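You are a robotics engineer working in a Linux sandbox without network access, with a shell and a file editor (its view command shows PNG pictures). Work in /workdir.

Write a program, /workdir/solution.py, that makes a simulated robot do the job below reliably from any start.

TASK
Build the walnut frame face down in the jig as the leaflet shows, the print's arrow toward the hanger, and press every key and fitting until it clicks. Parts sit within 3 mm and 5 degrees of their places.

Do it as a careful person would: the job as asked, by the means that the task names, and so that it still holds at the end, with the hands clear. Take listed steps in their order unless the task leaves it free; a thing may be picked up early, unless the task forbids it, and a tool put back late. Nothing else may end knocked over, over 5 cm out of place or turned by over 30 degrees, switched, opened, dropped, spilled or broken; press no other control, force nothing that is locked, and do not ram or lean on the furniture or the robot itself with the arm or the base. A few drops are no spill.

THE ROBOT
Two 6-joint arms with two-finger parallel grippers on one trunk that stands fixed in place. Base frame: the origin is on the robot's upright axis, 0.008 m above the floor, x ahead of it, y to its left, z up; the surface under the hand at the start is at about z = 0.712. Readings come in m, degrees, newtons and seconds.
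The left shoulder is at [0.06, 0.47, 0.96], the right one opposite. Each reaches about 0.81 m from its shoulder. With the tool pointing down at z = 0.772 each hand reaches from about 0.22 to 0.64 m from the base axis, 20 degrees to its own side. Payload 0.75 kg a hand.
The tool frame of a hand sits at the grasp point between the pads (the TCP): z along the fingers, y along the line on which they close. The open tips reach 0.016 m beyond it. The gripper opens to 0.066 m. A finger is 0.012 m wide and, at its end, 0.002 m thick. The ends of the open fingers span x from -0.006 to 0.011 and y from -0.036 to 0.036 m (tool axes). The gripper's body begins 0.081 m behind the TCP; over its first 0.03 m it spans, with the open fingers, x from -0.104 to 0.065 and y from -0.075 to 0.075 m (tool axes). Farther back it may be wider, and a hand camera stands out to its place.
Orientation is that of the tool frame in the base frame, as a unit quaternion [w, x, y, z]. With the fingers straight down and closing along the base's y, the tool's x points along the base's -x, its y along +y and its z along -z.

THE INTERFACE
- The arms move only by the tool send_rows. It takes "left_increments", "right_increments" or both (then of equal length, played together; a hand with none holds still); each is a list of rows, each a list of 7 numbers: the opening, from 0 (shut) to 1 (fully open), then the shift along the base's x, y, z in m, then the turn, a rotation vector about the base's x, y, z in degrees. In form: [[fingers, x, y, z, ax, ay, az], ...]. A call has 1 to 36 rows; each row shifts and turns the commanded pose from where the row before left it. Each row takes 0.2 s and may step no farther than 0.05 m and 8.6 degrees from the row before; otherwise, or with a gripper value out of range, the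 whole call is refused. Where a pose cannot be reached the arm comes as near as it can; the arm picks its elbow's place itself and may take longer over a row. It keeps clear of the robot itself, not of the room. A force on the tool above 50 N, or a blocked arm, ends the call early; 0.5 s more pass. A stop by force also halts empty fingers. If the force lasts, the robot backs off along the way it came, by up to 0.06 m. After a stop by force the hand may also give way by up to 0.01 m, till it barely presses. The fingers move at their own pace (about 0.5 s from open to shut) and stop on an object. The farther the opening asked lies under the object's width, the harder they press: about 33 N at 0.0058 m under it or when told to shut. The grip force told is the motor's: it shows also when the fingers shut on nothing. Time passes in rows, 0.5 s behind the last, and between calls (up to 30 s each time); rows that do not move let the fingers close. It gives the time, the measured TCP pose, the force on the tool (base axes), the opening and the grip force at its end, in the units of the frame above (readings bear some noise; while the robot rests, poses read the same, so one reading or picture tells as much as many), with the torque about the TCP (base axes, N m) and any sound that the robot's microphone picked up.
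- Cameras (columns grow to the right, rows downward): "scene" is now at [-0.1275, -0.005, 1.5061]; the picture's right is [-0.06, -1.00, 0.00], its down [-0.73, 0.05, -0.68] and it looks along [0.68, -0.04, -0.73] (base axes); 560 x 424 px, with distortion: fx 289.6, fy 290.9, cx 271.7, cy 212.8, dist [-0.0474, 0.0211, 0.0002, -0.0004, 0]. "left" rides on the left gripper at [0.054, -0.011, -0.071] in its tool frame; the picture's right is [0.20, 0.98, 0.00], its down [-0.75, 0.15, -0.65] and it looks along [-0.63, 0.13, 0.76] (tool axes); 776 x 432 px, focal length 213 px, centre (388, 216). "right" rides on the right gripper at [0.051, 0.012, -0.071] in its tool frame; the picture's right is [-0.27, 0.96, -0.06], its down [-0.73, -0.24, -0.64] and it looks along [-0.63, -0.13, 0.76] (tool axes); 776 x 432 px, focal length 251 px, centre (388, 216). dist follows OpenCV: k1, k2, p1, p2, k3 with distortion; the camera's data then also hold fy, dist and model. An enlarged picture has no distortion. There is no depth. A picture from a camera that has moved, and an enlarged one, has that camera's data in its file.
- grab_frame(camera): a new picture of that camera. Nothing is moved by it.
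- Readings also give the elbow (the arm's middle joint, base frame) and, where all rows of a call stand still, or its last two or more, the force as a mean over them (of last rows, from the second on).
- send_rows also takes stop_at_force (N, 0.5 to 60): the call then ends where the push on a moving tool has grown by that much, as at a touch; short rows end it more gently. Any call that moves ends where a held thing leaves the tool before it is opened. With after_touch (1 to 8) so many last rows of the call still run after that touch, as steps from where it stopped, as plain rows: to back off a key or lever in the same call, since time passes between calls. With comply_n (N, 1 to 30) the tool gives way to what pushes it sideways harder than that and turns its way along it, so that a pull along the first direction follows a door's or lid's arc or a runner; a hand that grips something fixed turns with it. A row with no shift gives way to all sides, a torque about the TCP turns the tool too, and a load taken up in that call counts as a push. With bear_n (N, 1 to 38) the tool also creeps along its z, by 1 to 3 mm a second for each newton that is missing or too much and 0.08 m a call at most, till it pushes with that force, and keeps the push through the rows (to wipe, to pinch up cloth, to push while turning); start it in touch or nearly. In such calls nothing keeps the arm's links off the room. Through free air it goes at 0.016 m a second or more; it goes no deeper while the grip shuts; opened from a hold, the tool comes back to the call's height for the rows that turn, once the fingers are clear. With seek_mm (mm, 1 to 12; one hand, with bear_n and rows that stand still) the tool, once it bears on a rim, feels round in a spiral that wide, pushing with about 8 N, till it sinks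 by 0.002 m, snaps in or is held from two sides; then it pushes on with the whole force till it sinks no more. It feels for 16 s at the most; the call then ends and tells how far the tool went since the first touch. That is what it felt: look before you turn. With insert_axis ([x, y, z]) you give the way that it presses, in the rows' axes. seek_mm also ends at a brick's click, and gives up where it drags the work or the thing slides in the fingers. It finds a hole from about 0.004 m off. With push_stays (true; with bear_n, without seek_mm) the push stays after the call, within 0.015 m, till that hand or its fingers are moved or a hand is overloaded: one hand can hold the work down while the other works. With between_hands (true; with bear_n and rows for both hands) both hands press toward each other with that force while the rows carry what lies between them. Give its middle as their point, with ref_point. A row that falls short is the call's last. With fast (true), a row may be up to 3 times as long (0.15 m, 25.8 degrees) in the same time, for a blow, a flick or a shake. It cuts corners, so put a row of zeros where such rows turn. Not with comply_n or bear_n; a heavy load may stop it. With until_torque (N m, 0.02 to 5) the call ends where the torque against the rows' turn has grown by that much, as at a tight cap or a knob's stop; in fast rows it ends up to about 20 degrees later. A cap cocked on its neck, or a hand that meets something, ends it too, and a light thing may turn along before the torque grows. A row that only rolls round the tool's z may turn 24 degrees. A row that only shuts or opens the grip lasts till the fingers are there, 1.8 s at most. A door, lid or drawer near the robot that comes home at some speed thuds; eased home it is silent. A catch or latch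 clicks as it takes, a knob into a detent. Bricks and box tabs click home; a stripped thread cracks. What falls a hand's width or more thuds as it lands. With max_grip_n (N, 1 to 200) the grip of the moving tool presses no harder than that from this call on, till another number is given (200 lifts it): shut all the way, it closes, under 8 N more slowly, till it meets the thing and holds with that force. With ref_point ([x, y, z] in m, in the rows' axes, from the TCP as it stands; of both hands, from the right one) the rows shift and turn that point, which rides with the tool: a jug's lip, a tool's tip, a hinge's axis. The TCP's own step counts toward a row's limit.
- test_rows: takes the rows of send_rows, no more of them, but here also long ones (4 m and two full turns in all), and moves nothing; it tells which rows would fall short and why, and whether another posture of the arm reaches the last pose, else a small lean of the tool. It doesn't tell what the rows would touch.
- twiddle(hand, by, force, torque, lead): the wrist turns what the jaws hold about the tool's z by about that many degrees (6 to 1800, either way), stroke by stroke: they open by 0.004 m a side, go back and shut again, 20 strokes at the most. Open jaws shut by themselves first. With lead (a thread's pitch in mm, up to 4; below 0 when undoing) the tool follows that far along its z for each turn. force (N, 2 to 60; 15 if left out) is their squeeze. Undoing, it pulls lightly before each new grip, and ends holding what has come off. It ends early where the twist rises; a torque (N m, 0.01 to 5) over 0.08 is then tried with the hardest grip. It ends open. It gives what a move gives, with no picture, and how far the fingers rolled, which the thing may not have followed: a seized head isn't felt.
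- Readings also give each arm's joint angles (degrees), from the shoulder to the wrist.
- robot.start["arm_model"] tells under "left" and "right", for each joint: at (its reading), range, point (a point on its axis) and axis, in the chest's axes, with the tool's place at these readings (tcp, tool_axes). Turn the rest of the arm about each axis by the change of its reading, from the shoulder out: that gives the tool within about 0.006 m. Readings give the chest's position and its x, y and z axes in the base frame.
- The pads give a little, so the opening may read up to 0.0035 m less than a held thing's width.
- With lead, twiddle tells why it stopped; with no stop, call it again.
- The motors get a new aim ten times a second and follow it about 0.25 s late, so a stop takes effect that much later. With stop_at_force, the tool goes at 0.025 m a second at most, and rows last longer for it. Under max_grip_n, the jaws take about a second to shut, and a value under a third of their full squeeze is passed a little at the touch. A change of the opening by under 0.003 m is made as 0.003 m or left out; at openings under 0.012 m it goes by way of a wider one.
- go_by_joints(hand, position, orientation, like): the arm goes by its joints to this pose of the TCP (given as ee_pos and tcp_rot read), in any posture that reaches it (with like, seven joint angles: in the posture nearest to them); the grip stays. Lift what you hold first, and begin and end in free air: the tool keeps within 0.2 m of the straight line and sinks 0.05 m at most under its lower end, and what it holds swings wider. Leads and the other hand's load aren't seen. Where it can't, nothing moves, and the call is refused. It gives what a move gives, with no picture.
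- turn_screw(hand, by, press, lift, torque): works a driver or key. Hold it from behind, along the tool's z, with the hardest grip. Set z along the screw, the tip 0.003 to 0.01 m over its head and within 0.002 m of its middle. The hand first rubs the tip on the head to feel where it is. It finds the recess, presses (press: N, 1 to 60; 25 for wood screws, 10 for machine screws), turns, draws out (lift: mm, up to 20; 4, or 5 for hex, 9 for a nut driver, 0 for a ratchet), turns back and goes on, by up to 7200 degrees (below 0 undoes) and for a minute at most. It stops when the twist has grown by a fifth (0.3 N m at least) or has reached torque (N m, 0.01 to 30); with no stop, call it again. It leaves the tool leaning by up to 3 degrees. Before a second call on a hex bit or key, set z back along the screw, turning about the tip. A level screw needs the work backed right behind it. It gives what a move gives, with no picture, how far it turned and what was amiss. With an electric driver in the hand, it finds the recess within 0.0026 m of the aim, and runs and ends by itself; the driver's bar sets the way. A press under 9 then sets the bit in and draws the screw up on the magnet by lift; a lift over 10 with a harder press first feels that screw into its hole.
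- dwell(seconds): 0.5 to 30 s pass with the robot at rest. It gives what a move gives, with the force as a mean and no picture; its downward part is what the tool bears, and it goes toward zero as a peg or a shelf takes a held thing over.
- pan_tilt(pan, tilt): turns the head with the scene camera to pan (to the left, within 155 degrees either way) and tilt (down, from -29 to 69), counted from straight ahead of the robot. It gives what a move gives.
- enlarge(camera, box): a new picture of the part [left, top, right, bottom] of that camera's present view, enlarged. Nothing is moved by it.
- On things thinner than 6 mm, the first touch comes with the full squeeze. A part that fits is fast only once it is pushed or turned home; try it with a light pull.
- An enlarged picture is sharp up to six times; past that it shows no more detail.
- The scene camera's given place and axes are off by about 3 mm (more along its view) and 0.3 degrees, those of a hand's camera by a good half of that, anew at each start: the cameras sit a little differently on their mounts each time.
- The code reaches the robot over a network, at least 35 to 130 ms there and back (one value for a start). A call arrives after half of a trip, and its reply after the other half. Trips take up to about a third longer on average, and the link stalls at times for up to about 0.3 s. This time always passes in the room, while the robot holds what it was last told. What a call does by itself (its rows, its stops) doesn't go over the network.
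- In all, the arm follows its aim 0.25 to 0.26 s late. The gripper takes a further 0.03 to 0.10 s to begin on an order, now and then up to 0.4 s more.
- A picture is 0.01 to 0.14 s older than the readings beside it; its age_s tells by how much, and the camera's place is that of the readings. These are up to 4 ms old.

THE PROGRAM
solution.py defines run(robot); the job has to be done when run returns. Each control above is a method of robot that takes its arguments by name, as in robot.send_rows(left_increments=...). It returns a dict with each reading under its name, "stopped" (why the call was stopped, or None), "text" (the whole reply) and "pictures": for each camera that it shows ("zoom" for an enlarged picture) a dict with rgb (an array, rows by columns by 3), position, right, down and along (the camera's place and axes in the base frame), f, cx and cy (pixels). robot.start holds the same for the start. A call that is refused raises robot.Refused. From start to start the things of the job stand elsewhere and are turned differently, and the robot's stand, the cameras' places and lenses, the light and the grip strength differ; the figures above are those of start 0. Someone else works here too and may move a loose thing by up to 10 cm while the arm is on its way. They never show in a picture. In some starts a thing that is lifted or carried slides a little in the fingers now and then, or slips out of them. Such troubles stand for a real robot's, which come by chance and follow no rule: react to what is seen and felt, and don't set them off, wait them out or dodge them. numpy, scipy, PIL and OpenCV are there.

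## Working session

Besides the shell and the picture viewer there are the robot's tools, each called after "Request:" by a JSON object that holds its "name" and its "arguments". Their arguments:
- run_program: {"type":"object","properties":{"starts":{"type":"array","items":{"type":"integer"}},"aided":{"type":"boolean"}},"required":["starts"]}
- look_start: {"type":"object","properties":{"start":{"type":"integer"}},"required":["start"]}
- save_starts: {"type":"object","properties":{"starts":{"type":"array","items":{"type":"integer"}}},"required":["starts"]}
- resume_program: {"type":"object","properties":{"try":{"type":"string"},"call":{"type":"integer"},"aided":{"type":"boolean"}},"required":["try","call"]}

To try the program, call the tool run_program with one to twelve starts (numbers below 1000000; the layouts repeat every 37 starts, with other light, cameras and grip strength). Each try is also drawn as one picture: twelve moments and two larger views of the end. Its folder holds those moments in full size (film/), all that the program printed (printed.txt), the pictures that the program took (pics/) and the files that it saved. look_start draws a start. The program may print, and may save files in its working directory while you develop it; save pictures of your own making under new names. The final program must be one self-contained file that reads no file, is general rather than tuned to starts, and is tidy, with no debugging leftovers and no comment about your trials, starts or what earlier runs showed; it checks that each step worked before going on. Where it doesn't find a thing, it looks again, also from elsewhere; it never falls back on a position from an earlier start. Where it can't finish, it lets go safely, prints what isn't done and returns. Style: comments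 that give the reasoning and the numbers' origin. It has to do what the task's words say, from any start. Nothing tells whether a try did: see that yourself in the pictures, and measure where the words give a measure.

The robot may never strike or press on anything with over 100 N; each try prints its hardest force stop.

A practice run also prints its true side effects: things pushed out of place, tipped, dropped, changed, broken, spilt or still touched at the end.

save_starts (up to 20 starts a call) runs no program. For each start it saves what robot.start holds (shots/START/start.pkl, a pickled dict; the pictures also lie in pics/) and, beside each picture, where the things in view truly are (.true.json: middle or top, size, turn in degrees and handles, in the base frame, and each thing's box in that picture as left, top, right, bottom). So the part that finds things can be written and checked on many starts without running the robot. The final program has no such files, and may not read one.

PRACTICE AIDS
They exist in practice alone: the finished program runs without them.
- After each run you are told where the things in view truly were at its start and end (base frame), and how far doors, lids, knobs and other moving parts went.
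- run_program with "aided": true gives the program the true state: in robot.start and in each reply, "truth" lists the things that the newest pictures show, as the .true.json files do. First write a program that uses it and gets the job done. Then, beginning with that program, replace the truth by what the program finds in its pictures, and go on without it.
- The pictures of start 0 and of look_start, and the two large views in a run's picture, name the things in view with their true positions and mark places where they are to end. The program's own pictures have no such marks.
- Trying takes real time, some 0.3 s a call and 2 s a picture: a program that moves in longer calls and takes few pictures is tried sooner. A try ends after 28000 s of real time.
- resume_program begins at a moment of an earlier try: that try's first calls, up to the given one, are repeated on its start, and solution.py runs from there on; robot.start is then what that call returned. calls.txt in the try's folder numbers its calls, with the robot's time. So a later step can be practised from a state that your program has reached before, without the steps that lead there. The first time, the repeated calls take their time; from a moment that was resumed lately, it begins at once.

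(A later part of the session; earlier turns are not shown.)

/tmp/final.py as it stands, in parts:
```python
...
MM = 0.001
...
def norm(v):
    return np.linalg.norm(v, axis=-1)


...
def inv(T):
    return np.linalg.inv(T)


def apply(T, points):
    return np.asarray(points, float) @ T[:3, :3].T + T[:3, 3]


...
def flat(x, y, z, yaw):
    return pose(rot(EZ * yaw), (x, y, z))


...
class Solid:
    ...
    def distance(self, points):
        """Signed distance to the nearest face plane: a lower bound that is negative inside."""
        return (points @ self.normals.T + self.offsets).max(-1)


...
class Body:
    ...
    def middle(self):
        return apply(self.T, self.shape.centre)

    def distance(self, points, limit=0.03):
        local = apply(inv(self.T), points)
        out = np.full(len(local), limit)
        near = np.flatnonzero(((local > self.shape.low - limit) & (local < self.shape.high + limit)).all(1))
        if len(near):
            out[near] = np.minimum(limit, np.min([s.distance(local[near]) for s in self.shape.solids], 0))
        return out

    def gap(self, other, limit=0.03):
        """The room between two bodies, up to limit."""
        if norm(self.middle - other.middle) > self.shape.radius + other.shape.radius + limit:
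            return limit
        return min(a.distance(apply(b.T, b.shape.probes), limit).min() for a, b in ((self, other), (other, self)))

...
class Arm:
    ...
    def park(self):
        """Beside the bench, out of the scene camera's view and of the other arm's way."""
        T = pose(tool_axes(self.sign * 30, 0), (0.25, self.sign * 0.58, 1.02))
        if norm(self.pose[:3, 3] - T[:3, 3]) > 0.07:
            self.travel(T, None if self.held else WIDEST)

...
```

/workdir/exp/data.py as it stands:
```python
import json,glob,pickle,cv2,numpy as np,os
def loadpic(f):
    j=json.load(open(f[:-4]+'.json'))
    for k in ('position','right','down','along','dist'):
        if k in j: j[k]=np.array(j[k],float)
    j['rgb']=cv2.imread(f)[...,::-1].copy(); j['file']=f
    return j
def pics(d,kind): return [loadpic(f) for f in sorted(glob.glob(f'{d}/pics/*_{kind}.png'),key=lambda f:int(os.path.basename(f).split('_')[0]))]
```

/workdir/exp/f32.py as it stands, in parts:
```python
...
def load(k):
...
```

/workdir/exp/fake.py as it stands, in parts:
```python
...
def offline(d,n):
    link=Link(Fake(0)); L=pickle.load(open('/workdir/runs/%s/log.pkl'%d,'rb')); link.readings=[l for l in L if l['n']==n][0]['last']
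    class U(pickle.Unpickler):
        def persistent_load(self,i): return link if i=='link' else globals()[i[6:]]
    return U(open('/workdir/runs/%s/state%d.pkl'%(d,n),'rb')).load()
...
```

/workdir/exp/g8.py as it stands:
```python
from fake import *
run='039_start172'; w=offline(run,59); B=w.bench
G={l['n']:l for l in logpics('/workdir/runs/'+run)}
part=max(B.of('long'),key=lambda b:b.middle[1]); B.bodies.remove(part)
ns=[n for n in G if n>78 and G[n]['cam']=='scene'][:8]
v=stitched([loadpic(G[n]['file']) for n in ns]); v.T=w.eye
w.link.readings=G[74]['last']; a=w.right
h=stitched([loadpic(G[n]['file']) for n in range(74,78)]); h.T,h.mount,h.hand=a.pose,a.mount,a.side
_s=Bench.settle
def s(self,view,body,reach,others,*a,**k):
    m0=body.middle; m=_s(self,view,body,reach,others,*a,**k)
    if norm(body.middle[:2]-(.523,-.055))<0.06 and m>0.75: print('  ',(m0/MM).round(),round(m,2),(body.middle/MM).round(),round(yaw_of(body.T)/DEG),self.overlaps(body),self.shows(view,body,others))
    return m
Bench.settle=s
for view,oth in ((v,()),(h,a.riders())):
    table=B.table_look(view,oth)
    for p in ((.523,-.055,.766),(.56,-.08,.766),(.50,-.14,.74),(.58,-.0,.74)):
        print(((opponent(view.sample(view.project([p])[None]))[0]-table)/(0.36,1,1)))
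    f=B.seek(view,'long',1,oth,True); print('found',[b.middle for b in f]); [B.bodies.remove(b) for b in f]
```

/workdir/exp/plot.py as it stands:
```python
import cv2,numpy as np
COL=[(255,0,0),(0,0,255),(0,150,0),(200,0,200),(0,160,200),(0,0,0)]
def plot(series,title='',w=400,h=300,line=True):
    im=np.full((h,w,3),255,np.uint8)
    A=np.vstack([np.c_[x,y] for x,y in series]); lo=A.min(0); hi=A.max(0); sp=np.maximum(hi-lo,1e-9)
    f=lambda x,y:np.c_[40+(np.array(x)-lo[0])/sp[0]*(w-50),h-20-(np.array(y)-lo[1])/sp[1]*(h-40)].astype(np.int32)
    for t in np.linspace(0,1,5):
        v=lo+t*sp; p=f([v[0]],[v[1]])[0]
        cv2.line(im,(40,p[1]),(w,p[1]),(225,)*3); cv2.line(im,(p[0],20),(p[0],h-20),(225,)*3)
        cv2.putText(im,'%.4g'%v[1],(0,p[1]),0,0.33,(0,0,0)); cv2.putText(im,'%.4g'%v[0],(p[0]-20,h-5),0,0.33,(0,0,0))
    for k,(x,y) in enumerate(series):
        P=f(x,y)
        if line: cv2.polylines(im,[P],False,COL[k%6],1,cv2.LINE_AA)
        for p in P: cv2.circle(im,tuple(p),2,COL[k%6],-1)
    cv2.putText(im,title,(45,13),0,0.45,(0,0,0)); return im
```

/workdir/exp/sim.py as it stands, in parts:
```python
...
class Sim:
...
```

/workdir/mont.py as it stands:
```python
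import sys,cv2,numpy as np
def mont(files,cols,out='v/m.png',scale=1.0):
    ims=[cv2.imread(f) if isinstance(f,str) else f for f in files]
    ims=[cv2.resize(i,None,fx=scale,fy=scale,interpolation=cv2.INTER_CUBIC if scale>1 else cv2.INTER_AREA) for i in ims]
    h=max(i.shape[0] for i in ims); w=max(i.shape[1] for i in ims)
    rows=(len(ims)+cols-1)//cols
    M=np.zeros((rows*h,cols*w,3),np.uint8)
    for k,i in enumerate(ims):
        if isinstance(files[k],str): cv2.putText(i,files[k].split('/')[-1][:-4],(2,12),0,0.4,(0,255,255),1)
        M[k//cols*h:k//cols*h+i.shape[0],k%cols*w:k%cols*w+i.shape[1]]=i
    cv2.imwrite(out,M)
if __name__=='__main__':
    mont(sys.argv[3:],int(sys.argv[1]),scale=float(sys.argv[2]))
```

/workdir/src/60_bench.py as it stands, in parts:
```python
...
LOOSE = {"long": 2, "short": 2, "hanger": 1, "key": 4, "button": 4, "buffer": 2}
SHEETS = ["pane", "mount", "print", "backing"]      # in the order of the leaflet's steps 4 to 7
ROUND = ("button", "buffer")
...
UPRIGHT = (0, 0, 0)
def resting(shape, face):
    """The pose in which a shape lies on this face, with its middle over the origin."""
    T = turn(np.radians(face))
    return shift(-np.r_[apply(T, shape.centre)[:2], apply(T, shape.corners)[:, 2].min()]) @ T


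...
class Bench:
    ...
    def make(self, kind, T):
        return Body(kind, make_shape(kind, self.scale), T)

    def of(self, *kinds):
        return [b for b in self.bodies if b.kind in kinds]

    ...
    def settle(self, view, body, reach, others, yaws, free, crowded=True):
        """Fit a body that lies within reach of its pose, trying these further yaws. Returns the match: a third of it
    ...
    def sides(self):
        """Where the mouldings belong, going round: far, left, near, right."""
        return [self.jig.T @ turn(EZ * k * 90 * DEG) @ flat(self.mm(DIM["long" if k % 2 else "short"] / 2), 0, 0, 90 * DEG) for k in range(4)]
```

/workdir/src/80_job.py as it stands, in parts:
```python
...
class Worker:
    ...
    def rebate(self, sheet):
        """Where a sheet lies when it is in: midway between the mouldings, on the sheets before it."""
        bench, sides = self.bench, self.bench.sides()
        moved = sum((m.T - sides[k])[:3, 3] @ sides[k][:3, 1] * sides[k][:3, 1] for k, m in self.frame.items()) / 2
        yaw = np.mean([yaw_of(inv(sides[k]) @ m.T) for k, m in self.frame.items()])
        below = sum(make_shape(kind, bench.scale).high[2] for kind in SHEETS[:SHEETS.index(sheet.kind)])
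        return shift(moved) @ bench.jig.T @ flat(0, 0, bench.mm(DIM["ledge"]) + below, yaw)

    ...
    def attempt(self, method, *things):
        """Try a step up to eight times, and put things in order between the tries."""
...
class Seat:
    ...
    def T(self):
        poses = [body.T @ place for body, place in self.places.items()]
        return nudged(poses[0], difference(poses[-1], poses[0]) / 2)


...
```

View /workdir/v/m.png

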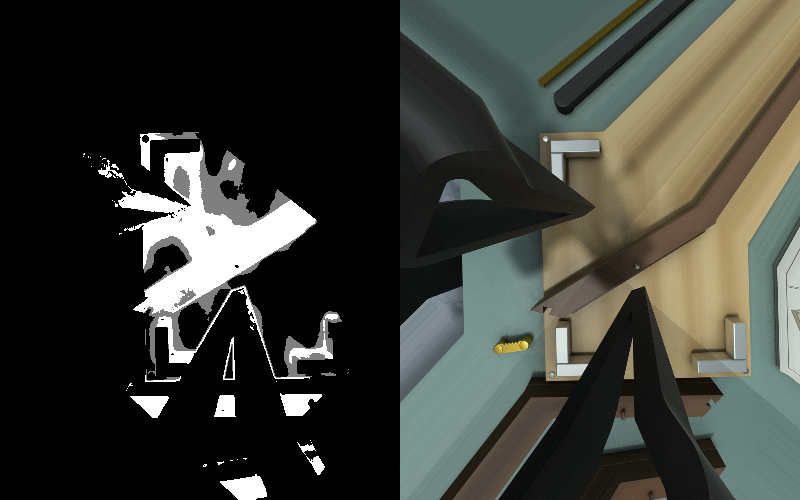

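```bash
cd /workdir && ./rep <<'EOF'
@@@ 60
                step = 180 if kind in ("long", "short", "hanger") else 360 if kind in ROUND and face[0] != 90 else 15
                body = self.make(kind, T @ resting(shape, face))
                match = self.settle(view, body, 7 * MM, others, range(0, 180 if kind == "key" else 360, step), free, fallen)
===
                if kind in ("long", "short", "hanger"):     # the stamp has given its direction, to about 4 degrees
                    yaws = (0, 180) + (4, -4, 176, 184) * bool(view.hand)
                else:
                    yaws = range(0, 180 if kind == "key" else 360, 15) if kind == "key" or face[0] == 90 else (0,)
                body = self.make(kind, T @ resting(shape, face))
                match = self.settle(view, body, 7 * MM, others, yaws, free, fallen)
EOF
cd exp && time python3 g8.py | grep found; (OMP_NUM_THREADS=1 OPENBLAS_NUM_THREADS=1 nohup python3 g3.py > /tmp/g3.out 2>&1 &); cd ..; grep -B12 -A12 "TROUBLE" runs/039_start154/out.txt | head -25 | cut -c1-200;  grep -B5 -A6 "TROUBLE" runs/039_start157/out.txt | cut -c1-200; grep -B5 -A6 "TROUBLE" runs/039_start168/out.txt | cut -c1-200
```

```text
found [array([ 0.52, -0.06,  0.75])]
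found [array([ 0.52, -0.05,  0.75])]
[264 634s]   AT [-0.08  0.76  1.56] 1.0487356371320842
[267 636s]  lower 2 [ 0.7  0.1  0.5  0.  -0.2  0.2] [-2.1 -1.6  1.2]
[269 638s]   >> None snap
[269 638s]   PRESS 10 [ 0.75  0.25  0.76 -0.14  0.03  0.1 ] [ 1.7  1.9 18.6]
[273 643s]  look r [-0.1  0.2  0.2 -0.1  0.1  0.1] jig 0.87/305 | key 1.00/52 [-0.1  0.1  0.3] | long 0.59/150 [-0.1  0.4 -0.2] | short 0.65/125 [ 0.5  0.1 -0.1]
[273 644s]   tries [1.] 0.98 key
[273 644s]   HOME [-0.06  0.47 -0.12] 1.5490765803963127
[273 644s] state saved 273
[273 644s] STEP 9 pressing the keys
[276 648s]  look r [-0.4  0.9  0.1 -0.   0.1  0. ] jig 0.73/74 | key 0.69/80 [-0.1 -0.9  1.4] | short 0.70/64 [ 0.2  0.1 -0.1] | long 0.79/304 [0.  0.1 0.1]
[276 649s]   tries [0.69 0.7  0.61 0.65 0.35 0.34 0.33 0.13 0.14] 0.88 key
[276 649s]   AT [-0.59 -0.29  1.8 ] 3.652875462532543
[276 649s] TROUBLE the key is not in its seat
[280 655s]  look r [-0.6  0.7  0.   0.  -0.1 -0. ] jig 0.80/85 | key 0.20/149 [-0.1  0.1 -1.9] | short 0.86/85 [-0.1  0.2 -0.1] | long 0.81/421 [ 0.1  0.1 -0. ]
[280 656s]   tries [0.2  0.93 0.96 0.97 0.27 0.24 0.23 0.19 0.19] 1.0 key
[280 656s]   AT [-0.54 -0.05  1.6 ] 1.4368459439990473
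[293 681s]  look r [-0.1  0.5 -0.   0.   0.1 -0. ] jig 0.80/90 | key 1.00/79 [-0.   0.  -0.1] | short 0.98/88 [0.  0.2 0. ] | long 0.74/233 [ 0.  0. -0.]
[293 681s]   tries [1.] 1.0 key
[293 681s]   AT [-0.61 -0.09  1.53] 1.189878246084062
[295 683s]  lower 1 [ 0.8 -0.5  1.2 -0.1 -0.1  0.1] [3.  0.6 2.3]
[297 687s]   >> None snap
[297 687s]   PRESS 10 [ 0.46 -0.43  0.34 -0.26  0.05  0.02] [ 1.8  1.5 12.2]
[301 691s]  look r [-0.1  0.1  0.  -0.   0.   0.1] jig 0.80/91 | key 1.00/56 [-0.2 -0.2 -0.7] | short 0.99/89 [-0.1  0.1 -0. ] | long 0.76/243 [-0.1 -0.4 -0. ]
[301 691s]   tries [1.] 0.0 key
[301 691s]   HOME [-0.67 -0.02  0.52] 0.9663495045858808
[599 1359s] STEP 24 setting the buttons on
[599 1359s] take button right (0, -27, 0, 5) [ 455. -139.  725.]
[603 1369s]  look r [ 0.  -0.   0.  -0.1 -0.   0.1] jig 0.97/31 | button 0.61/51 [ 0.  -0.1 -0.1]
[603 1369s]   bore button 0.88
[605 1370s]  lower 1 [ -2.   -1.3 -10.3  -0.5   0.7  -0.2] [-11.8 -11.3  19. ]
[605 1370s] TROUBLE the fingers did not get around the button
[616 1387s] take button right (0, 10, 0, 5) [ 455. -139.  725.]
[618 1394s]  look r [-0.   0.2 -0.3 -0.1 -0.  -0. ] jig 0.96/24 | button 0.65/57 [-0.1 -0.   0. ]
[618 1394s]   bore button 0.9
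[620 1395s]  lower 1 [-1.4 -0.4 -0.3  0.  -0.  -0.5] [-5.6 -3.3  2. ]
[621 1396s]  width 21.5 of 22.5 19.9
[623 1404s]   hold 0.71 280 [ 0.17  0.07 -0.11  0.11  0.46 -0.01]
[251 610s] STEP 6 setting the keys in
[251 674s] take key right (90, -40, 0, 8.5) [ 352. -380.  727.]
[256 703s]  look r [-0.  -0.   0.1  0.  -0.   0. ] jig 0.00/0 | key 0.95/79 [ 0.   0.  -0.2]
[261 706s]  lower 4 [-2.3 -0.8 -0.5 -0.1  0.4 -0.1] [2.1 1.6 0.5]
[262 708s]  width 12.6 of 13.4 23.9
[262 710s] TROUBLE the right arm has no clear way
[267 729s]   hold 0.81 0 [-0.78  0.03 -0.55  0.2   0.55 -0.35]
[280 748s] take key right (90, -19, 0, 8.5) [250. -96. 727.]
[282 755s]  look r [-0.   0.   0.5 -0.  -0.   0. ] jig 0.00/0 | key 0.97/93 [ 0.1 -0.1 -0.3]
[286 758s]  lower 3 [ 0.3 -0.6 -0.8  0.1 -0.  -0.3] [-0.9 -2.2  2.1]
[287 759s]  width 12.6 of 13.4 24.2
[290 770s]   hold 0.93 0 [ 0.16 -0.13 -0.27  0.18  0.39 -0.01]
real	0m28.005s
user	0m27.896s
sys	0m0.620s
```

```bash
cd /workdir; cat dry.sh; cat exp/f32.py; cat exp/sim.py
```

```text
#!/bin/bash
cd /workdir; L=${@:-$(seq 0 21) 23 24 25 26}; for k in $L; do echo $k; done | OMP_NUM_THREADS=1 xargs -P 2 -I{} sh -c 'python3 exp/f32.py {} > /tmp/dry{}.txt 2>&1'; for k in $L; do head -6 /tmp/dry$k.txt; done | cut -c1-200 | head -90
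"""dry run of the whole job from real surveyed states"""
from sim import *
def state_of(k):
    for run,j in (('033',74),('033',37),('032',37),('028',0),('027',0),('026',0)):
        if k==2 and run=='033': continue
        d='%s_start%d'%(run,k+j); F=glob.glob('/workdir/runs/%s/state*.pkl'%d)
        if F: return d,min(int(os.path.basename(f)[5:-4]) for f in F)
def load(k):
    st=state_of(k)
    if st: w=offline(*st); w.chosen=None
    else:
        v,B=pickle.load(open('/tmp/f14.pkl','rb'))[k]; w=fake_worker(k,B); ref=offline('020_start3',281); w.lens,w.eye=ref.lens,ref.eye
    for b in w.bench.of('jig','rack',*LOOSE,*SHEETS): b.shape=make_shape(b.kind,w.bench.scale)
    w.bench.deck=Bench().deck; w.bench.snags=[]
    w.bench.bodies=[b for b in w.bench.bodies if b.kind!='dispenser']+[Body('dispenser',Shape([Solid(box((-0.076,0.069),(0.523,0.655),(-0.02,0.063)),'unknown')],0.01),w.bench.jig.T)]
    for b in w.bench.bodies: b.T=shift(EX*float(os.environ.get('DX',0))*MM)@b.T
    for a,b in vars(Worker(Fake(0))).items():
        if not hasattr(w,a): setattr(w,a,b)
    return w
if __name__=='__main__':
  for k in [int(a) for a in sys.argv[1:]]:
    w=load(k); S=Sim(w); t=time.time(); takes=[0]
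    _t=Worker.take
    def take(self,p,h):
        takes[0]+=1; S.next_width=h.grasp.width-MM
        if h.cost+h.cramp>9: print(k,' hard',p.kind,(p.middle[:2]*1e3).round(),h.grasp.label,'span+%.0f'%((h.span-h.grasp.width)/MM),'cost %.0f cramp %d'%(h.cost,h.cramp))
        try: return _t(self,p,h)
        finally: S.next_width=None
    w.take=take.__get__(w)
    def search(kind,fallen=0): raise KeyError('hidden '+kind)
    w.search=search; w.link.seat,w.link.clicked=None,[]; _s=w.slide_sheet; w.slide_sheet=lambda s,a:(s.kind=='pane' and print(k,' slide',round(a/MM)),_s(s,a))
    for name,m,thing in w.steps():
        try: m(thing)
        except Exception as e:
            if isinstance(e,KeyError) or (isinstance(e,AttributeError) and 'part' in str(e)): continue
            print(k,name,getattr(thing,'T',np.eye(4))[:2,3],w.chosen and (w.chosen.middle[:2]*1e3).round(),end=' '); tb()
            for a in w.arms:
                if a.held: a.held=None
            if w.chosen in w.bench.bodies and w.chosen not in w.mounted: w.bench.bodies.remove(w.chosen)
            if 'moulding' in name: break
    print(k,'calls',S.n,'rows',S.rows,'takes',takes[0],'%.0fs'%(time.time()-t),flush=True)
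"""Kinematic stand-in for the robot: catches Python errors and planning failures."""
from fake import *
import dev,traceback
VERBOSE=[0]
dev.note=lambda *a:VERBOSE[0] and print(*a)
dev.snap=lambda *a,**k:None
class Sim:
    Refused=KeyError
    def __init__(s,w):
        s.w=w; s.start=w.link.robot.start; s.r=dict(w.link.readings); s.n=0; s.rows=0; w.link.robot=s
        s.q={a:a.joints for a in w.arms}; s.c={a:a.command.copy() for a in w.arms}
    def send_rows(s,**kw):
        s.n+=1; s.r=dict(s.r,stopped=None,text='',heard=None)
        for a in s.w.arms:
            rows=kw.get(a.side+'_increments')
            if not rows: continue
            T=a.nominal.tool(s.c[a])
            for r in rows:
                assert norm(r[1:4])<=0.05 and norm(r[4:])<=8.6,r
                s.rows+=1; T=nudged(T,np.r_[r[1:4],np.radians(r[4:])]); c=a.nominal.solve(T,s.c[a])
                if c is None or (c<a.nominal.low).any() or (c>a.nominal.high).any(): s.r['text']='out of reach'; print('CMD LIMIT',None if c is None else (c/DEG).round()); continue
                if hand_at(T,WIDEST,0.5).gap(s.w.bench.deck)<0: s.r['text']='out of reach'; print('DECK',(T[:3,3]*1e3).round()); continue
                s.c[a]=c; s.q[a]=np.clip(s.q[a],c+a.SAG-a.PLAY,c+a.SAG+a.PLAY)
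            if getattr(s,'stop',None) is not None: s.q[a]=s.stop; s.r['heard']=s.heard
            T=a.nominal.tool(s.q[a]); v=rotvec(T); an=norm(v); s.r[a.side+'_ee_pos']=T[:3,3]; s.r[a.side+'_tcp_rot']=np.r_[np.cos(an/2),np.sin(an/2)*unit(v)]
            s.r[a.side+'_joint angles']=np.insert(s.q[a],2,0)/DEG
            o=rows[-1][0]*WIDEST
            if o==0 and getattr(s,'next_width',None): o=s.next_width
            elif o==0 and not a.held:
                P=a.trim@a.chain.tool(s.q[a]); y=np.linspace(-.03,.03,241)
                for b in s.w.bench.of(*LOOSE,*SHEETS)+[x.held.at(x.pose@x.held.T) for x in s.w.arms if x.held]:
                    for x,z in itertools.product((-1,4,9),(.0158,.013,.0115,.01)):
                        hit=y[b.distance(apply(P,np.c_[y*0+x*MM,y,y*0+z]))<0]
                        if len(hit): o=max(o,np.ptp(hit)+.00025)
            elif o==0: o=s.r[a.side+'_grip_width']
            s.r[a.side+'_grip_width']=o
        return s.r
    def grab_frame(s,camera): s.n+=1; p=s.w.lens if camera=='scene' else s.start['pictures'][camera]; return dict(pictures={camera:dict(p,rgb=p['rgb']*0)})
    def enlarge(s,camera,box): return dict(pictures=dict(zoom=s.grab_frame(camera)['pictures'][camera]))
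_f=Arm.follow
def follow(self,path,push=None,*a,**k):
    S=self.link.robot; S.stop=None if push is None else path[-1]; S.heard=None
    if push is not None and norm(push)>8: S.stop=self.joints
    if push is not None and norm(push)>29: S.heard='snap'
    r=_f(self,path,push,*a,**k); S.stop=None; return r
Arm.follow=follow
dev.fit=lambda views,bodies,used,*a,**k:{b:(1.0,200) for b in used}
Worker.spot=lambda *a:True
def tb(): print(*[l.strip()[:110].replace('File "/workdir/src/','') for l in traceback.format_exc().splitlines() if l.startswith("  File") or not l.startswith(" ")][-5:])
_rub=Arm.rub
def rub(self,offsets,force,point=TIP):
    _rub(self,offsets,force,point); return self.straight(shift(-3*MM*EZ)@self.pose,-EZ)
Arm.rub=rub
def tb(): print(*[l.strip()[:110].replace('File "/workdir/src/','').replace('.py", line',':') for l in traceback.format_exc().splitlines() if ('/src/' in l and l.startswith("  File")) or not l.startswith((" ","Trace"))][-5:])
Bench.settle=lambda *a,**k:1.0
dev.standout=lambda *a:(0,1.0)
```

```bash
cd /workdir && cat > exp/g10.py <<'EOF'
from f32 import *
def latest():
    out={}
    for d in sorted(glob.glob('/workdir/runs/0[234]*_start*')):
        F=glob.glob(d+'/state*.pkl'); k=int(d.split('start')[1]); r=int(os.path.basename(d)[:3])
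        if not F or r<26: continue
        n=min(int(os.path.basename(f)[5:-4]) for f in F)
        if n>260 or 'parts' not in open(d+'/out.txt').read(): continue
        try: w=offline(os.path.basename(d),n)
        except Exception as e: continue
        if not w.mounted and (len(w.bench.of(*LOOSE))==15 or k%37 not in out): out[k%37]=(os.path.basename(d),n)
    return out
if __name__=='__main__':
    S=latest(); pickle.dump(S,open('/workdir/exp/latest.pkl','wb')); R=[]
    for k in sorted(S):
        w=offline(*S[k]); B=w.bench
        for b in B.of(*LOOSE):
            g={n:min(b.gap(o) for o in B.of(*kk) if o is not b) for n,kk in dict(jig=['jig'],rack=['rack'],leaf=['leaflet'],parts=list(LOOSE)).items()}
            R.append((k,b.kind,inv(B.jig.T)@b.T,b.middle,min(norm((b.middle-a.shoulder)[:2]) for a in w.arms),g))
    pickle.dump(R,open('/workdir/exp/parts.pkl','wb'))
    print(len(S),len(R))
    for kinds in (('long','short'),('key',),('button',),('buffer',),('hanger',)):
        Q=[r for r in R if r[1] in kinds]
        print(kinds,'local',np.quantile([r[2][:2,3] for r in Q],[0,.05,.5,.95,1],axis=0).T.round(3).tolist(),'reach',np.sort([r[4] for r in Q])[[0,1,-3,-2,-1]].round(3),'x',np.sort([r[3][0] for r in Q])[[0,1,2,-2,-1]].round(3))
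        print('    ',{n:(np.sort([r[5][n] for r in Q])[:4]*1e3).round().tolist() for n in Q[0][5]})
EOF
cd exp && python3 g10.py; cat /tmp/g3.out | head -3
```

```text
27 405
('long', 'short') local [[-0.175, -0.092, 0.001, 0.11, 0.192], [0.123, 0.16, 0.291, 0.437, 0.484]] reach [0.22 0.28 0.62 0.62 0.62] x [0.27 0.29 0.33 0.67 0.68]
     {'jig': [4.0, 4.0, 5.0, 5.0], 'rack': [30.0, 30.0, 30.0, 30.0], 'leaf': [8.0, 11.0, 17.0, 23.0], 'parts': [10.0, 10.0, 10.0, 10.0]}
('key',) local [[-0.215, -0.197, -0.148, 0.142, 0.226], [-0.439, -0.416, -0.164, 0.35, 0.464]] reach [0.21 0.21 0.67 0.67 0.69] x [0.22 0.22 0.23 0.72 0.72]
     {'jig': [3.0, 5.0, 5.0, 5.0], 'rack': [-0.0, 12.0, 16.0, 17.0], 'leaf': [21.0, 30.0, 30.0, 30.0], 'parts': [11.0, 14.0, 14.0, 15.0]}
('button',) local [[-0.218, -0.196, -0.134, 0.121, 0.256], [-0.434, -0.414, -0.176, 0.406, 0.477]] reach [0.15 0.17 0.66 0.68 0.69] x [0.19 0.2  0.22 0.7  0.72]
     {'jig': [1.0, 2.0, 5.0, 5.0], 'rack': [0.0, 24.0, 28.0, 28.0], 'leaf': [29.0, 30.0, 30.0, 30.0], 'parts': [14.0, 15.0, 16.0, 16.0]}
('buffer',) local [[-0.207, -0.193, -0.134, 0.041, 0.165], [-0.444, -0.412, -0.188, 0.407, 0.47]] reach [0.22 0.23 0.55 0.58 0.58] x [0.25 0.25 0.25 0.58 0.65]
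     {'jig': [2.0, 7.0, 7.0, 8.0], 'rack': [4.0, 27.0, 29.0, 29.0], 'leaf': [30.0, 30.0, 30.0, 30.0], 'parts': [15.0, 17.0, 18.0, 18.0]}
('hanger',) local [[-0.215, -0.187, -0.137, 0.059, 0.092], [-0.428, -0.396, 0.019, 0.461, 0.474]] reach [0.25 0.25 0.5  0.52 0.53] x [0.24 0.26 0.26 0.49 0.51]
     {'jig': [1.0, 4.0, 12.0, 14.0], 'rack': [30.0, 30.0, 30.0, 30.0], 'leaf': [30.0, 30.0, 30.0, 30.0], 'parts': [10.0, 11.0, 14.0, 20.0]}
multiprocessing.pool.RemoteTraceback: 
"""
Traceback (most recent call last):
```

```bash
cd /workdir && grep -q "^def note" exp/dev.py || cat >> exp/dev.py <<'EOF'
def note(*a): pass
EOF
cat > exp/g11.py <<'EOF'
"""synthetic hard places for single parts: python3 g11.py first last [kinds]"""
from f32 import *
import f32
S0=pickle.load(open('/workdir/exp/latest.pkl','rb')); R=pickle.load(open('/workdir/exp/parts.pkl','rb'))
f32.state_of=lambda k:S0[k]
def setup(seed,kinds=('key',)*4+('button',)*4+('buffer',)*2+('hanger',)):
    rng=np.random.default_rng(seed); k=int(rng.integers(27)); kind=str(rng.choice(kinds)); w=load(k); B=w.bench
    big=kind in('long','short'); part=B.of(kind)[0]; drawn=0
    P=[r for r in R if (r[1] in('long','short'))==big]
    while True:
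        p=P[rng.integers(len(P))][2][:2,3]+rng.normal(0,0.035,2)
        part.T=flat(*apply(B.jig.T,(*p,0))[:2],B.table,rng.uniform(0,6.283))@resting(part.shape,UPRIGHT)
        c=apply(inv(B.jig.T)@part.T,part.shape.corners); reach=min(norm((part.middle-a.shoulder)[:2]) for a in w.arms)
        g=[min(part.gap(o) for o in B.of(*kk) if o is not part) for kk in (['jig'],['rack',*SHEETS],['leaflet','dispenser'],list(LOOSE))]
        if c[:,0].min()<-0.23 or c[:,1].min()<-0.455 or c[:,1].max()>0.51 or c[:,0].max()>0.3 or reach>(0.63 if big else 0.695) or part.middle[0]<0.185 or min(g[0]-2*MM,g[1]-MM,g[2]-10*MM,g[3]-11*MM)<0 or B.jig.distance([part.middle])[0]<0: continue
        drawn+=1
        if big or min(g)<18*MM or reach>0.6 or part.middle[0]<0.235 or min(b.distance([part.middle],0.1)[0] for b in B.of(*SHEETS))<0.07: break
    if not big:
        L,Sh=B.of('long'),B.of('short')
        for side,m in zip((0,2,1,3),L+Sh): m.T=B.sides()[side]; w.frame[side]=m; w.mounted.append(m)
        if kind!='key':
            B.bodies=[b for b in B.bodies if b.kind!='key']
            for s in B.of(*SHEETS): s.T=w.rebate(s); w.mounted.append(s)
    steps=[(m,t) for _,m,t in itertools.islice(w.steps(),4 if big else 99) if (getattr(t,'kind',0)==kind and m==w.insert) or (big and t%2==(kind=='short'))]
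    rank=sorted(B.of(kind),key=lambda b:-b.middle[1]).index(part)
    for b in sorted(B.of(kind),key=lambda b:-b.middle[1])[:rank]: B.bodies.remove(b)
    if kind=='short':
        for side,m in zip((0,2),B.of('long')): m.T=B.sides()[side]; w.frame[side]=m; w.mounted.append(m)
    S=Sim(w); w.takes=[]; _t=Worker.take
    def take(p,h):
        w.takes.append('%s%.0f'%(h.arm.side[0],h.cost+h.cramp)); S.next_width=h.grasp.width-MM
        try: return _t(w,p,h)
        finally: S.next_width=None
    w.take=take; w.search=lambda *a,**k:[]; w.review=lambda:[a.park() for a in w.arms]; w.link.seat,w.link.clicked=None,[]; w.choose=lambda kind:part
    return w,k,part,steps[rank],drawn,g,reach
if __name__=='__main__':
  for seed in range(int(sys.argv[1]),int(sys.argv[2])):
    t=time.time(); w,k,part,(m,thing),drawn,g,reach=setup(seed,*[sys.argv[3:]]*bool(sys.argv[3:])); tr=[]
    where=(apply(inv(w.bench.jig.T),part.middle)[:2]*1e3).round().astype(int).tolist(),(part.middle[:2]*1e3).round().astype(int).tolist()
    def nt(*a):
        if a[0]=='TROUBLE':
            tr.append(str(a[1]))
            if sum('no hand' in x for x in tr)>1: raise KeyError
    dev.note=nt
    try: w.attempt(m,thing); res='ok'
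    except Exception as e: res='FAIL'
    print(seed,res,'L%d'%k,part.kind,*where,'drawn',drawn,'gaps',(np.array(g)*1e3).round().astype(int).tolist(),'r%.2f'%reach,w.takes,sorted(set(tr)),len(tr),'%.0fs'%(time.time()-t),flush=True)
EOF
cd exp; export OMP_NUM_THREADS=1 OPENBLAS_NUM_THREADS=1; (nohup python3 g11.py 0 120 > /tmp/s1.out 2>&1 &); (nohup sh -c "python3 g11.py 1000 1040 long short; python3 g11.py 120 200" > /tmp/s2.out 2>&1 &); sleep 120; cat /tmp/s1.out /tmp/s2.out | cut -c1-220
```

```text
0 ok L22 button [81, -409] [548, -270] drawn 1 gaps [30, 15, 30, 30] r0.53 ['r1'] [] 0 1s
1 ok L12 button [-51, -304] [371, -414] drawn 1 gaps [30, 21, 30, 29] r0.32 ['r0'] [] 0 1s
2 ok L22 key [-97, -320] [362, -200] drawn 4 gaps [30, 30, 30, 13] r0.40 ['r0', 'l0'] [] 0 2s
3 ok L21 key [-45, -267] [389, -303] drawn 2 gaps [30, 12, 30, 30] r0.37 ['r2'] [] 0 5s
4 ok L19 hanger [59, -435] [630, -446] drawn 1 gaps [30, 26, 30, 30] r0.57 ['r1', 'r3'] [] 0 7s
5 ok L18 buffer [-72, -380] [341, -336] drawn 3 gaps [30, 30, 30, 30] r0.31 ['r0'] [] 0 1s
6 ok L12 button [-118, -209] [315, -311] drawn 2 gaps [30, 30, 30, 11] r0.30 ['r0'] [] 0 1s
7 ok L25 button [108, -177] [532, -159] drawn 1 gaps [10, 15, 30, 27] r0.57 ['r2'] [] 0 1s
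8 ok L19 key [-204, -36] [347, -60] drawn 1 gaps [30, 30, 30, 16] r0.50 ['l1'] [] 0 1s
9 ok L11 buffer [-104, -166] [354, -130] drawn 4 gaps [23, 30, 30, 15] r0.45 ['r0'] [] 0 1s
10 ok L20 hanger [-151, -87] [252, -134] drawn 2 gaps [13, 30, 30, 30] r0.39 ['r0'] [] 0 1s
11 ok L3 key [-52, -222] [395, -273] drawn 3 gaps [30, 17, 30, 30] r0.39 ['r1'] [] 0 1s
12 ok L16 key [-150, 320] [370, 349] drawn 2 gaps [30, 30, 30, 18] r0.33 ['l0'] [] 0 1s
13 ok L24 buffer [-145, 80] [398, 23] drawn 2 gaps [16, 30, 30, 15] r0.56 ['r1'] [] 0 1s
14 ok L4 buffer [-146, -338] [365, -403] drawn 1 gaps [30, 30, 30, 16] r0.31 ['r0'] [] 0 0s
15 ok L25 button [-215, -356] [214, -347] drawn 1 gaps [30, 30, 30, 30] r0.20 ['r2'] [] 0 1s
16 ok L14 button [-142, -90] [355, -74] drawn 1 gaps [9, 30, 30, 30] r0.49 ['l1'] [] 0 1s
17 ok L20 buffer [-44, -392] [328, -449] drawn 1 gaps [30, 15, 30, 30] r0.27 ['r0'] [] 0 1s
18 ok L24 button [-46, -383] [486, -442] drawn 1 gaps [30, 9, 30, 30] r0.43 ['r0'] [] 0 0s
19 ok L15 button [237, -400] [679, -437] drawn 2 gaps [30, 30, 30, 30] r0.62 ['r2'] [] 0 1s
20 ok L24 key [-43, 227] [504, 167] drawn 1 gaps [30, 30, 30, 16] r0.54 ['l6'] [] 0 1s
21 ok L8 buffer [22, 332] [500, 275] drawn 2 gaps [30, 30, 30, 18] r0.48 ['l1'] [] 0 1s
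22 ok L20 button [-218, 165] [211, 124] drawn 1 gaps [30, 30, 30, 30] r0.38 ['l2'] [] 0 2s
23 ok L0 button [-69, -279] [415, -292] drawn 1 gaps [30, 28, 30, 30] r0.40 ['r0'] [] 0 1s
24 ok L10 key [-46, -146] [412, -200] drawn 3 gaps [4, 30, 30, 19] r0.44 ['r0'] [] 0 1s
25 ok L13 key [-95, 453] [393, 552] drawn 3 gaps [30, 30, 30, 13] r0.34 ['l0'] [] 0 1s
26 ok L23 button [-197, -288] [207, -205] drawn 2 gaps [30, 30, 30, 30] r0.30 ['r1'] [] 0 1s
27 ok L0 button [44, -415] [533, -424] drawn 4 gaps [30, 9, 30, 30] r0.48 ['r0'] [] 0 0s
28 ok L17 buffer [-53, -264] [373, -191] drawn 4 gaps [30, 24, 30, 30] r0.42 ['r0'] [] 0 1s
29 ok L25 key [-205, 161] [209, 171] drawn 1 gaps [30, 30, 30, 15] r0.33 ['l2'] [] 0 1s
30 ok L2 key [-64, -359] [458, -272] drawn 2 gaps [30, 30, 30, 30] r0.44 ['r2'] [] 0 1s
31 ok L14 buffer [-146, -39] [354, -23] drawn 3 gaps [17, 30, 30, 30] r0.54 ['r0'] [] 0 1s
32 ok L23 key [-193, -104] [231, -21] drawn 1 gaps [30, 30, 30, 30] r0.48 ['l4'] [] 0 2s
33 ok L23 button [261, 306] [725, 338] drawn 2 gaps [30, 30, 30, 30] r0.68 ['l2'] [] 0 1s
34 ok L1 key [-76, -406] [469, -452] drawn 3 gaps [30, 30, 30, 30] r0.41 ['r1'] [] 0 1s
35 ok L2 key [25, -155] [521, -59] drawn 2 gaps [7, 30, 30, 30] r0.62 ['r1', 'l0'] [] 0 20s
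36 ok L10 key [-115, -376] [337, -429] drawn 2 gaps [30, 30, 30, 11] r0.28 ['r0'] [] 0 1s
37 ok L4 button [151, -225] [660, -286] drawn 7 gaps [30, 8, 30, 30] r0.63 ['r2'] [] 0 1s
38 ok L6 button [-76, -315] [504, -313] drawn 1 gaps [30, 30, 30, 30] r0.47 ['r1'] [] 0 1s
39 ok L26 button [160, -403] [565, -360] drawn 4 gaps [30, 30, 30, 30] r0.52 ['r0'] [] 0 1s
40 ok L15 buffer [-185, 60] [294, 55] drawn 1 gaps [30, 30, 30, 15] r0.48 ['l0'] [] 0 1s
41 ok L17 hanger [-142, -123] [289, -47] drawn 4 gaps [9, 30, 30, 18] r0.48 ['l1'] [] 0 1s
42 ok L2 buffer [-123, -408] [405, -328] drawn 5 gaps [30, 30, 30, 16] r0.37 ['r1'] [] 0 1s
43 ok L13 button [-125, -116] [350, -16] drawn 10 gaps [2, 30, 30, 30] r0.54 ['l0'] [] 0 1s
44 ok L18 key [77, 473] [505, 515] drawn 1 gaps [30, 30, 30, 14] r0.45 ['l0'] [] 0 0s
45 ok L24 button [-57, -162] [480, -221] drawn 4 gaps [3, 30, 30, 30] r0.49 ['r0'] [] 0 1s
46 ok L13 buffer [8, -212] [480, -115] drawn 3 gaps [30, 3, 30, 30] r0.55 ['r3'] [] 0 1s
47 ok L2 buffer [-66, -243] [441, -157] drawn 2 gaps [30, 30, 30, 30] r0.49 ['r1'] [] 0 1s
48 ok L3 button [-181, -302] [259, -341] drawn 2 gaps [30, 30, 30, 15] r0.24 ['r0'] [] 0 1s
49 ok L1 key [-143, 91] [365, 39] drawn 2 gaps [17, 30, 30, 30] r0.53 ['l2'] [] 0 1s
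50 ok L21 buffer [64, -150] [497, -184] drawn 1 gaps [2, 30, 30, 30] r0.52 ['r0'] [] 0 1s
51 ok L10 hanger [-136, 59] [327, 7] drawn 6 gaps [4, 30, 30, 30] r0.53 ['r0'] [] 0 1s
52 ok L26 button [-46, -162] [385, -98] drawn 5 gaps [11, 30, 30, 14] r0.49 ['r0'] [] 0 1s
53 ok L20 key [-43, -435] [324, -491] drawn 1 gaps [30, 30, 30, 30] r0.27 ['r0'] [] 0 1s
54 ok L8 key [-154, -273] [389, -346] drawn 1 gaps [30, 30, 30, 18] r0.35 ['r4'] [] 0 1s
55 ok L26 buffer [-50, -370] [360, -305] drawn 1 gaps [30, 22, 30, 19] r0.34 ['r0', 'l0'] [] 0 1s
56 ok L9 button [-175, 177] [312, 172] drawn 2 gaps [30, 30, 30, 13] r0.39 ['l2'] [] 0 1s
57 ok L1 button [-70, -190] [459, -235] drawn 2 gaps [30, 30, 30, 30] r0.46 ['r0'] [] 0 0s
58 ok L13 key [-1, -442] [465, -345] drawn 2 gaps [30, 30, 30, 30] r0.42 ['r2'] [] 0 1s
59 ok L21 button [-92, 237] [336, 201] drawn 2 gaps [30, 30, 30, 15] r0.39 ['l2'] [] 0 1s
60 ok L4 key [-49, -222] [460, -285] drawn 1 gaps [30, 14, 30, 30] r0.44 ['r1'] [] 0 1s
61 ok L11 button [-57, -371] [396, -336] drawn 7 gaps [30, 27, 30, 30] r0.36 ['r0'] [] 0 0s
62 ok L12 button [-37, -330] [382, -440] drawn 1 gaps [30, 8, 30, 30] r0.32 ['r1'] [] 0 1s
63 ok L12 button [32, -178] [468, -298] drawn 1 gaps [30, 27, 30, 30] r0.44 ['r0'] [] 0 1s
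64 ok L13 hanger [-158, 6] [319, 107] drawn 4 gaps [29, 30, 30, 14] r0.45 ['l0'] [] 0 1s
65 ok L4 key [-128, 2] [378, -63] drawn 6 gaps [3, 30, 30, 30] r0.52 ['l8'] [] 0 5s
66 ok L25 hanger [-60, -221] [365, -208] drawn 2 gaps [30, 13, 30, 19] r0.40 ['r1'] [] 0 1s
67 ok L21 button [-167, -200] [267, -237] drawn 1 gaps [30, 30, 30, 12] r0.31 ['r1'] [] 0 1s
68 ok L13 button [-43, -413] [424, -315] drawn 1 gaps [30, 29, 30, 30] r0.40 ['r0', 'l1'] [] 0 1s
69 ok L1 button [-62, -178] [466, -223] drawn 1 gaps [25, 30, 30, 30] r0.48 ['r0'] [] 0 1s
70 ok L17 button [-161, 431] [290, 508] drawn 4 gaps [30, 30, 30, 15] r0.23 ['l0'] [] 0 1s
71 ok L25 key [44, -405] [474, -388] drawn 1 gaps [30, 8, 30, 30] r0.42 ['r2', 'r3'] ['the right arm has no clear way'] 1 12s
72 ok L25 buffer [-49, -405] [380, -391] drawn 2 gaps [30, 18, 30, 26] r0.33 ['r0'] [] 0 1s
73 ok L22 button [-127, -6] [299, 109] drawn 2 gaps [3, 30, 30, 30] r0.43 ['l1'] [] 0 1s
74 ok L5 buffer [25, -161] [522, -99] drawn 2 gaps [18, 30, 30, 30] r0.59 ['r1', 'l0'] [] 0 1s
75 ok L17 key [-38, -305] [386, -232] drawn 2 gaps [30, 8, 30, 30] r0.40 ['r5'] [] 0 2s
76 ok L15 buffer [-201, -155] [262, -159] drawn 3 gaps [30, 30, 30, 11] r0.37 ['r1'] [] 0 1s
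77 ok L1 buffer [-143, 118] [363, 66] drawn 2 gaps [19, 30, 30, 16] r0.50 ['r1'] [] 0 1s
78 ok L19 button [-147, 79] [398, 57] drawn 2 gaps [15, 30, 30, 22] r0.53 ['r3'] [] 0 1s
79 ok L2 hanger [180, -420] [707, -303] drawn 2 gaps [30, 30, 30, 30] r0.67 ['r4', 'l0'] [] 0 2s
80 ok L24 buffer [53, 303] [602, 242] drawn 2 gaps [30, 30, 30, 13] r0.59 ['l0', 'r0'] [] 0 1s
81 ok L1 button [-42, -363] [500, -406] drawn 1 gaps [30, 8, 30, 21] r0.44 ['r1'] [] 0 1s
82 ok L19 hanger [169, 361] [699, 355] drawn 1 gaps [30, 30, 30, 21] r0.65 ['l2', 'r4'] [] 0 6s
1000 ok L5 short [98, 394] [584, 458] drawn 1 gaps [30, 30, 30, 30] r0.52 ['l0', 'r3'] [] 0 5s
1001 ok L24 short [9, 430] [560, 370] drawn 1 gaps [30, 30, 30, 30] r0.51 ['l0', 'r0'] [] 0 4s
1002 ok L16 long [-16, 221] [506, 251] drawn 1 gaps [30, 30, 30, 14] r0.50 ['l1'] [] 0 2s
1003 ok L8 long [109, 452] [573, 403] drawn 1 gaps [30, 30, 14, 30] r0.52 ['l10', 'r1'] [] 0 7s
1004 ok L19 long [-68, 451] [458, 432] drawn 1 gaps [30, 30, 30, 30] r0.40 ['l5'] [] 0 4s
1005 ok L11 long [101, 386] [575, 416] drawn 1 gaps [30, 30, 30, 22] r0.52 ['l0'] [] 0 2s
1006 ok L13 long [-39, 235] [443, 333] drawn 1 gaps [30, 30, 30, 24] r0.41 ['l0'] [] 0 1s
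1007 ok L1 long [154, 372] [641, 342] drawn 1 gaps [30, 30, 30, 24] r0.59 ['l4'] [] 0 3s
1008 ok L9 long [41, 277] [515, 297] drawn 1 gaps [30, 30, 30, 30] r0.49 ['l0', 'l2'] [] 0 5s
1009 ok L19 long [63, 378] [593, 366] drawn 1 gaps [30, 30, 30, 17] r0.54 ['l6'] [] 0 4s
1010 ok L18 long [11, 267] [435, 310] drawn 1 gaps [30, 30, 30, 14] r0.41 ['l0'] [] 0 2s
1011 ok L7 long [-56, 389] [408, 326] drawn 1 gaps [30, 30, 30, 11] r0.38 ['l1', 'r1'] [] 0 5s
1012 ok L20 long [11, 326] [455, 260] drawn 1 gaps [30, 30, 30, 28] r0.45 ['l0', 'r0'] [] 0 4s
1013 ok L3 short [80, 450] [589, 383] drawn 1 gaps [30, 30, 30, 12] r0.54 ['l1', 'r1'] [] 0 5s
1014 ok L16 long [-14, 439] [505, 469] drawn 1 gaps [30, 30, 30, 14] r0.44 ['l4'] [] 0 2s
1015 ok L15 long [-19, 429] [489, 409] drawn 1 gaps [30, 30, 30, 22] r0.43 ['l0', 'r2'] [] 0 5s
1016 ok L17 long [105, 455] [557, 522] drawn 1 gaps [30, 30, 14, 24] r0.50 ['l0'] [] 0 2s
1017 ok L26 short [-57, 449] [435, 510] drawn 1 gaps [30, 30, 27, 16] r0.38 ['l1'] [] 0 2s
1018 ok L24 short [-34, 416] [518, 357] drawn 1 gaps [30, 30, 30, 30] r0.47 ['l0', 'r0'] [] 0 4s
1019 ok L9 long [18, 242] [496, 259] drawn 1 gaps [30, 30, 30, 30] r0.48 ['l1'] [] 0 3s
1020 ok L23 short [125, 395] [600, 440] drawn 1 gaps [30, 30, 30, 17] r0.54 ['l1'] [] 0 2s
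1021 ok L4 long [-76, 428] [423, 364] drawn 1 gaps [30, 30, 30, 12] r0.38 ['l1', 'r3'] [] 0 5s
1022 ok L23 long [88, 378] [561, 428] drawn 1 gaps [30, 30, 30, 25] r0.50 ['l0'] [] 0 2s
1023 ok L7 long [10, 426] [472, 366] drawn 1 gaps [30, 30, 18, 12] r0.43 ['l0', 'r1'] [] 0 7s
1024 ok L15 long [82, 387] [586, 359] drawn 1 gaps [30, 30, 30, 29] r0.54 ['l1'] [] 0 3s
1025 ok L19 short [27, 190] [567, 177] drawn 1 gaps [22, 30, 30, 30] r0.59 ['l0', 'l1'] [] 0 5s
1026 ok L16 long [38, 200] [559, 230] drawn 1 gaps [12, 30, 30, 12] r0.55 ['l0'] [] 0 2s
1027 ok L16 long [-43, 313] [477, 343] drawn 1 gaps [30, 30, 30, 13] r0.44 ['l0'] [] 0 2s
1028 ok L15 short [172, 403] [677, 368] drawn 1 gaps [30, 30, 30, 28] r0.63 ['l1', 'r0'] [] 0 5s
1029 ok L15 short [48, 252] [542, 228] drawn 1 gaps [30, 30, 30, 17] r0.54 ['l0', 'r0'] [] 0 5s
1030 ok L9 long [162, 394] [620, 428] drawn 1 gaps [30, 30, 30, 22] r0.56 ['l1', 'l2'] [] 0 6s
```

```bash
cd /workdir/exp; sleep 420; cat /tmp/s1.out /tmp/s2.out | wc -l; cat /tmp/s1.out /tmp/s2.out | grep -v "\[\] 0 " | cut -c1-240; pgrep -f g11.py | wc -l
```

```text
240
71 ok L25 key [44, -405] [474, -388] drawn 1 gaps [30, 8, 30, 30] r0.42 ['r2', 'r3'] ['the right arm has no clear way'] 1 12s
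0
```

```bash
cd /workdir/exp; export OMP_NUM_THREADS=1 OPENBLAS_NUM_THREADS=1; (nohup python3 g11.py 2000 2300 key > /tmp/s1.out 2>&1 &); (nohup sh -c "python3 g11.py 3000 3300 button buffer hanger;python3 g11.py 1040 1140 long short" > /tmp/s2.out 2>&1 &); sleep 570; cat /tmp/s1.out /tmp/s2.out | wc -l; cat /tmp/s1.out /tmp/s2.out | grep -v "\[\] 0 " | cut -c1-240
```

```text
573
2039 ok L23 key [-196, -362] [201, -278] drawn 2 gaps [30, 30, 30, 30] r0.24 ['r2', 'r7'] ['the right arm has no clear way'] 1 5s
2047 FAIL L8 key [147, -216] [683, -257] drawn 1 gaps [30, 7, 23, 30] r0.66 [] ['no hand can bring the key to its place'] 1 10s
3027 ok L9 button [-212, 149] [279, 140] drawn 1 gaps [30, 30, 30, 14] r0.40 ['l0', 'l0', 'l0', 'l0', 'l0', 'l0', 'l0', 'l8'] ['the button could not be taken the right way'] 1 13s
3098 FAIL L6 buffer [149, -380] [734, -358] drawn 2 gaps [30, 4, 30, 30] r0.68 [] ['no hand can bring the buffer to its place'] 2 2s
3161 FAIL L20 button [-195, -297] [187, -338] drawn 1 gaps [30, 30, 30, 27] r0.18 [] ['no hand can bring the button to its place'] 2 2s
3221 FAIL L19 buffer [128, -203] [687, -210] drawn 6 gaps [30, 6, 22, 30] r0.68 [] ['no hand can bring the buffer to its place'] 2 3s
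3251 ok L25 hanger [-209, 254] [203, 264] drawn 1 gaps [30, 30, 30, 30] r0.25 ['l4', 'l10'] ['the left arm has no clear way'] 1 6s
```

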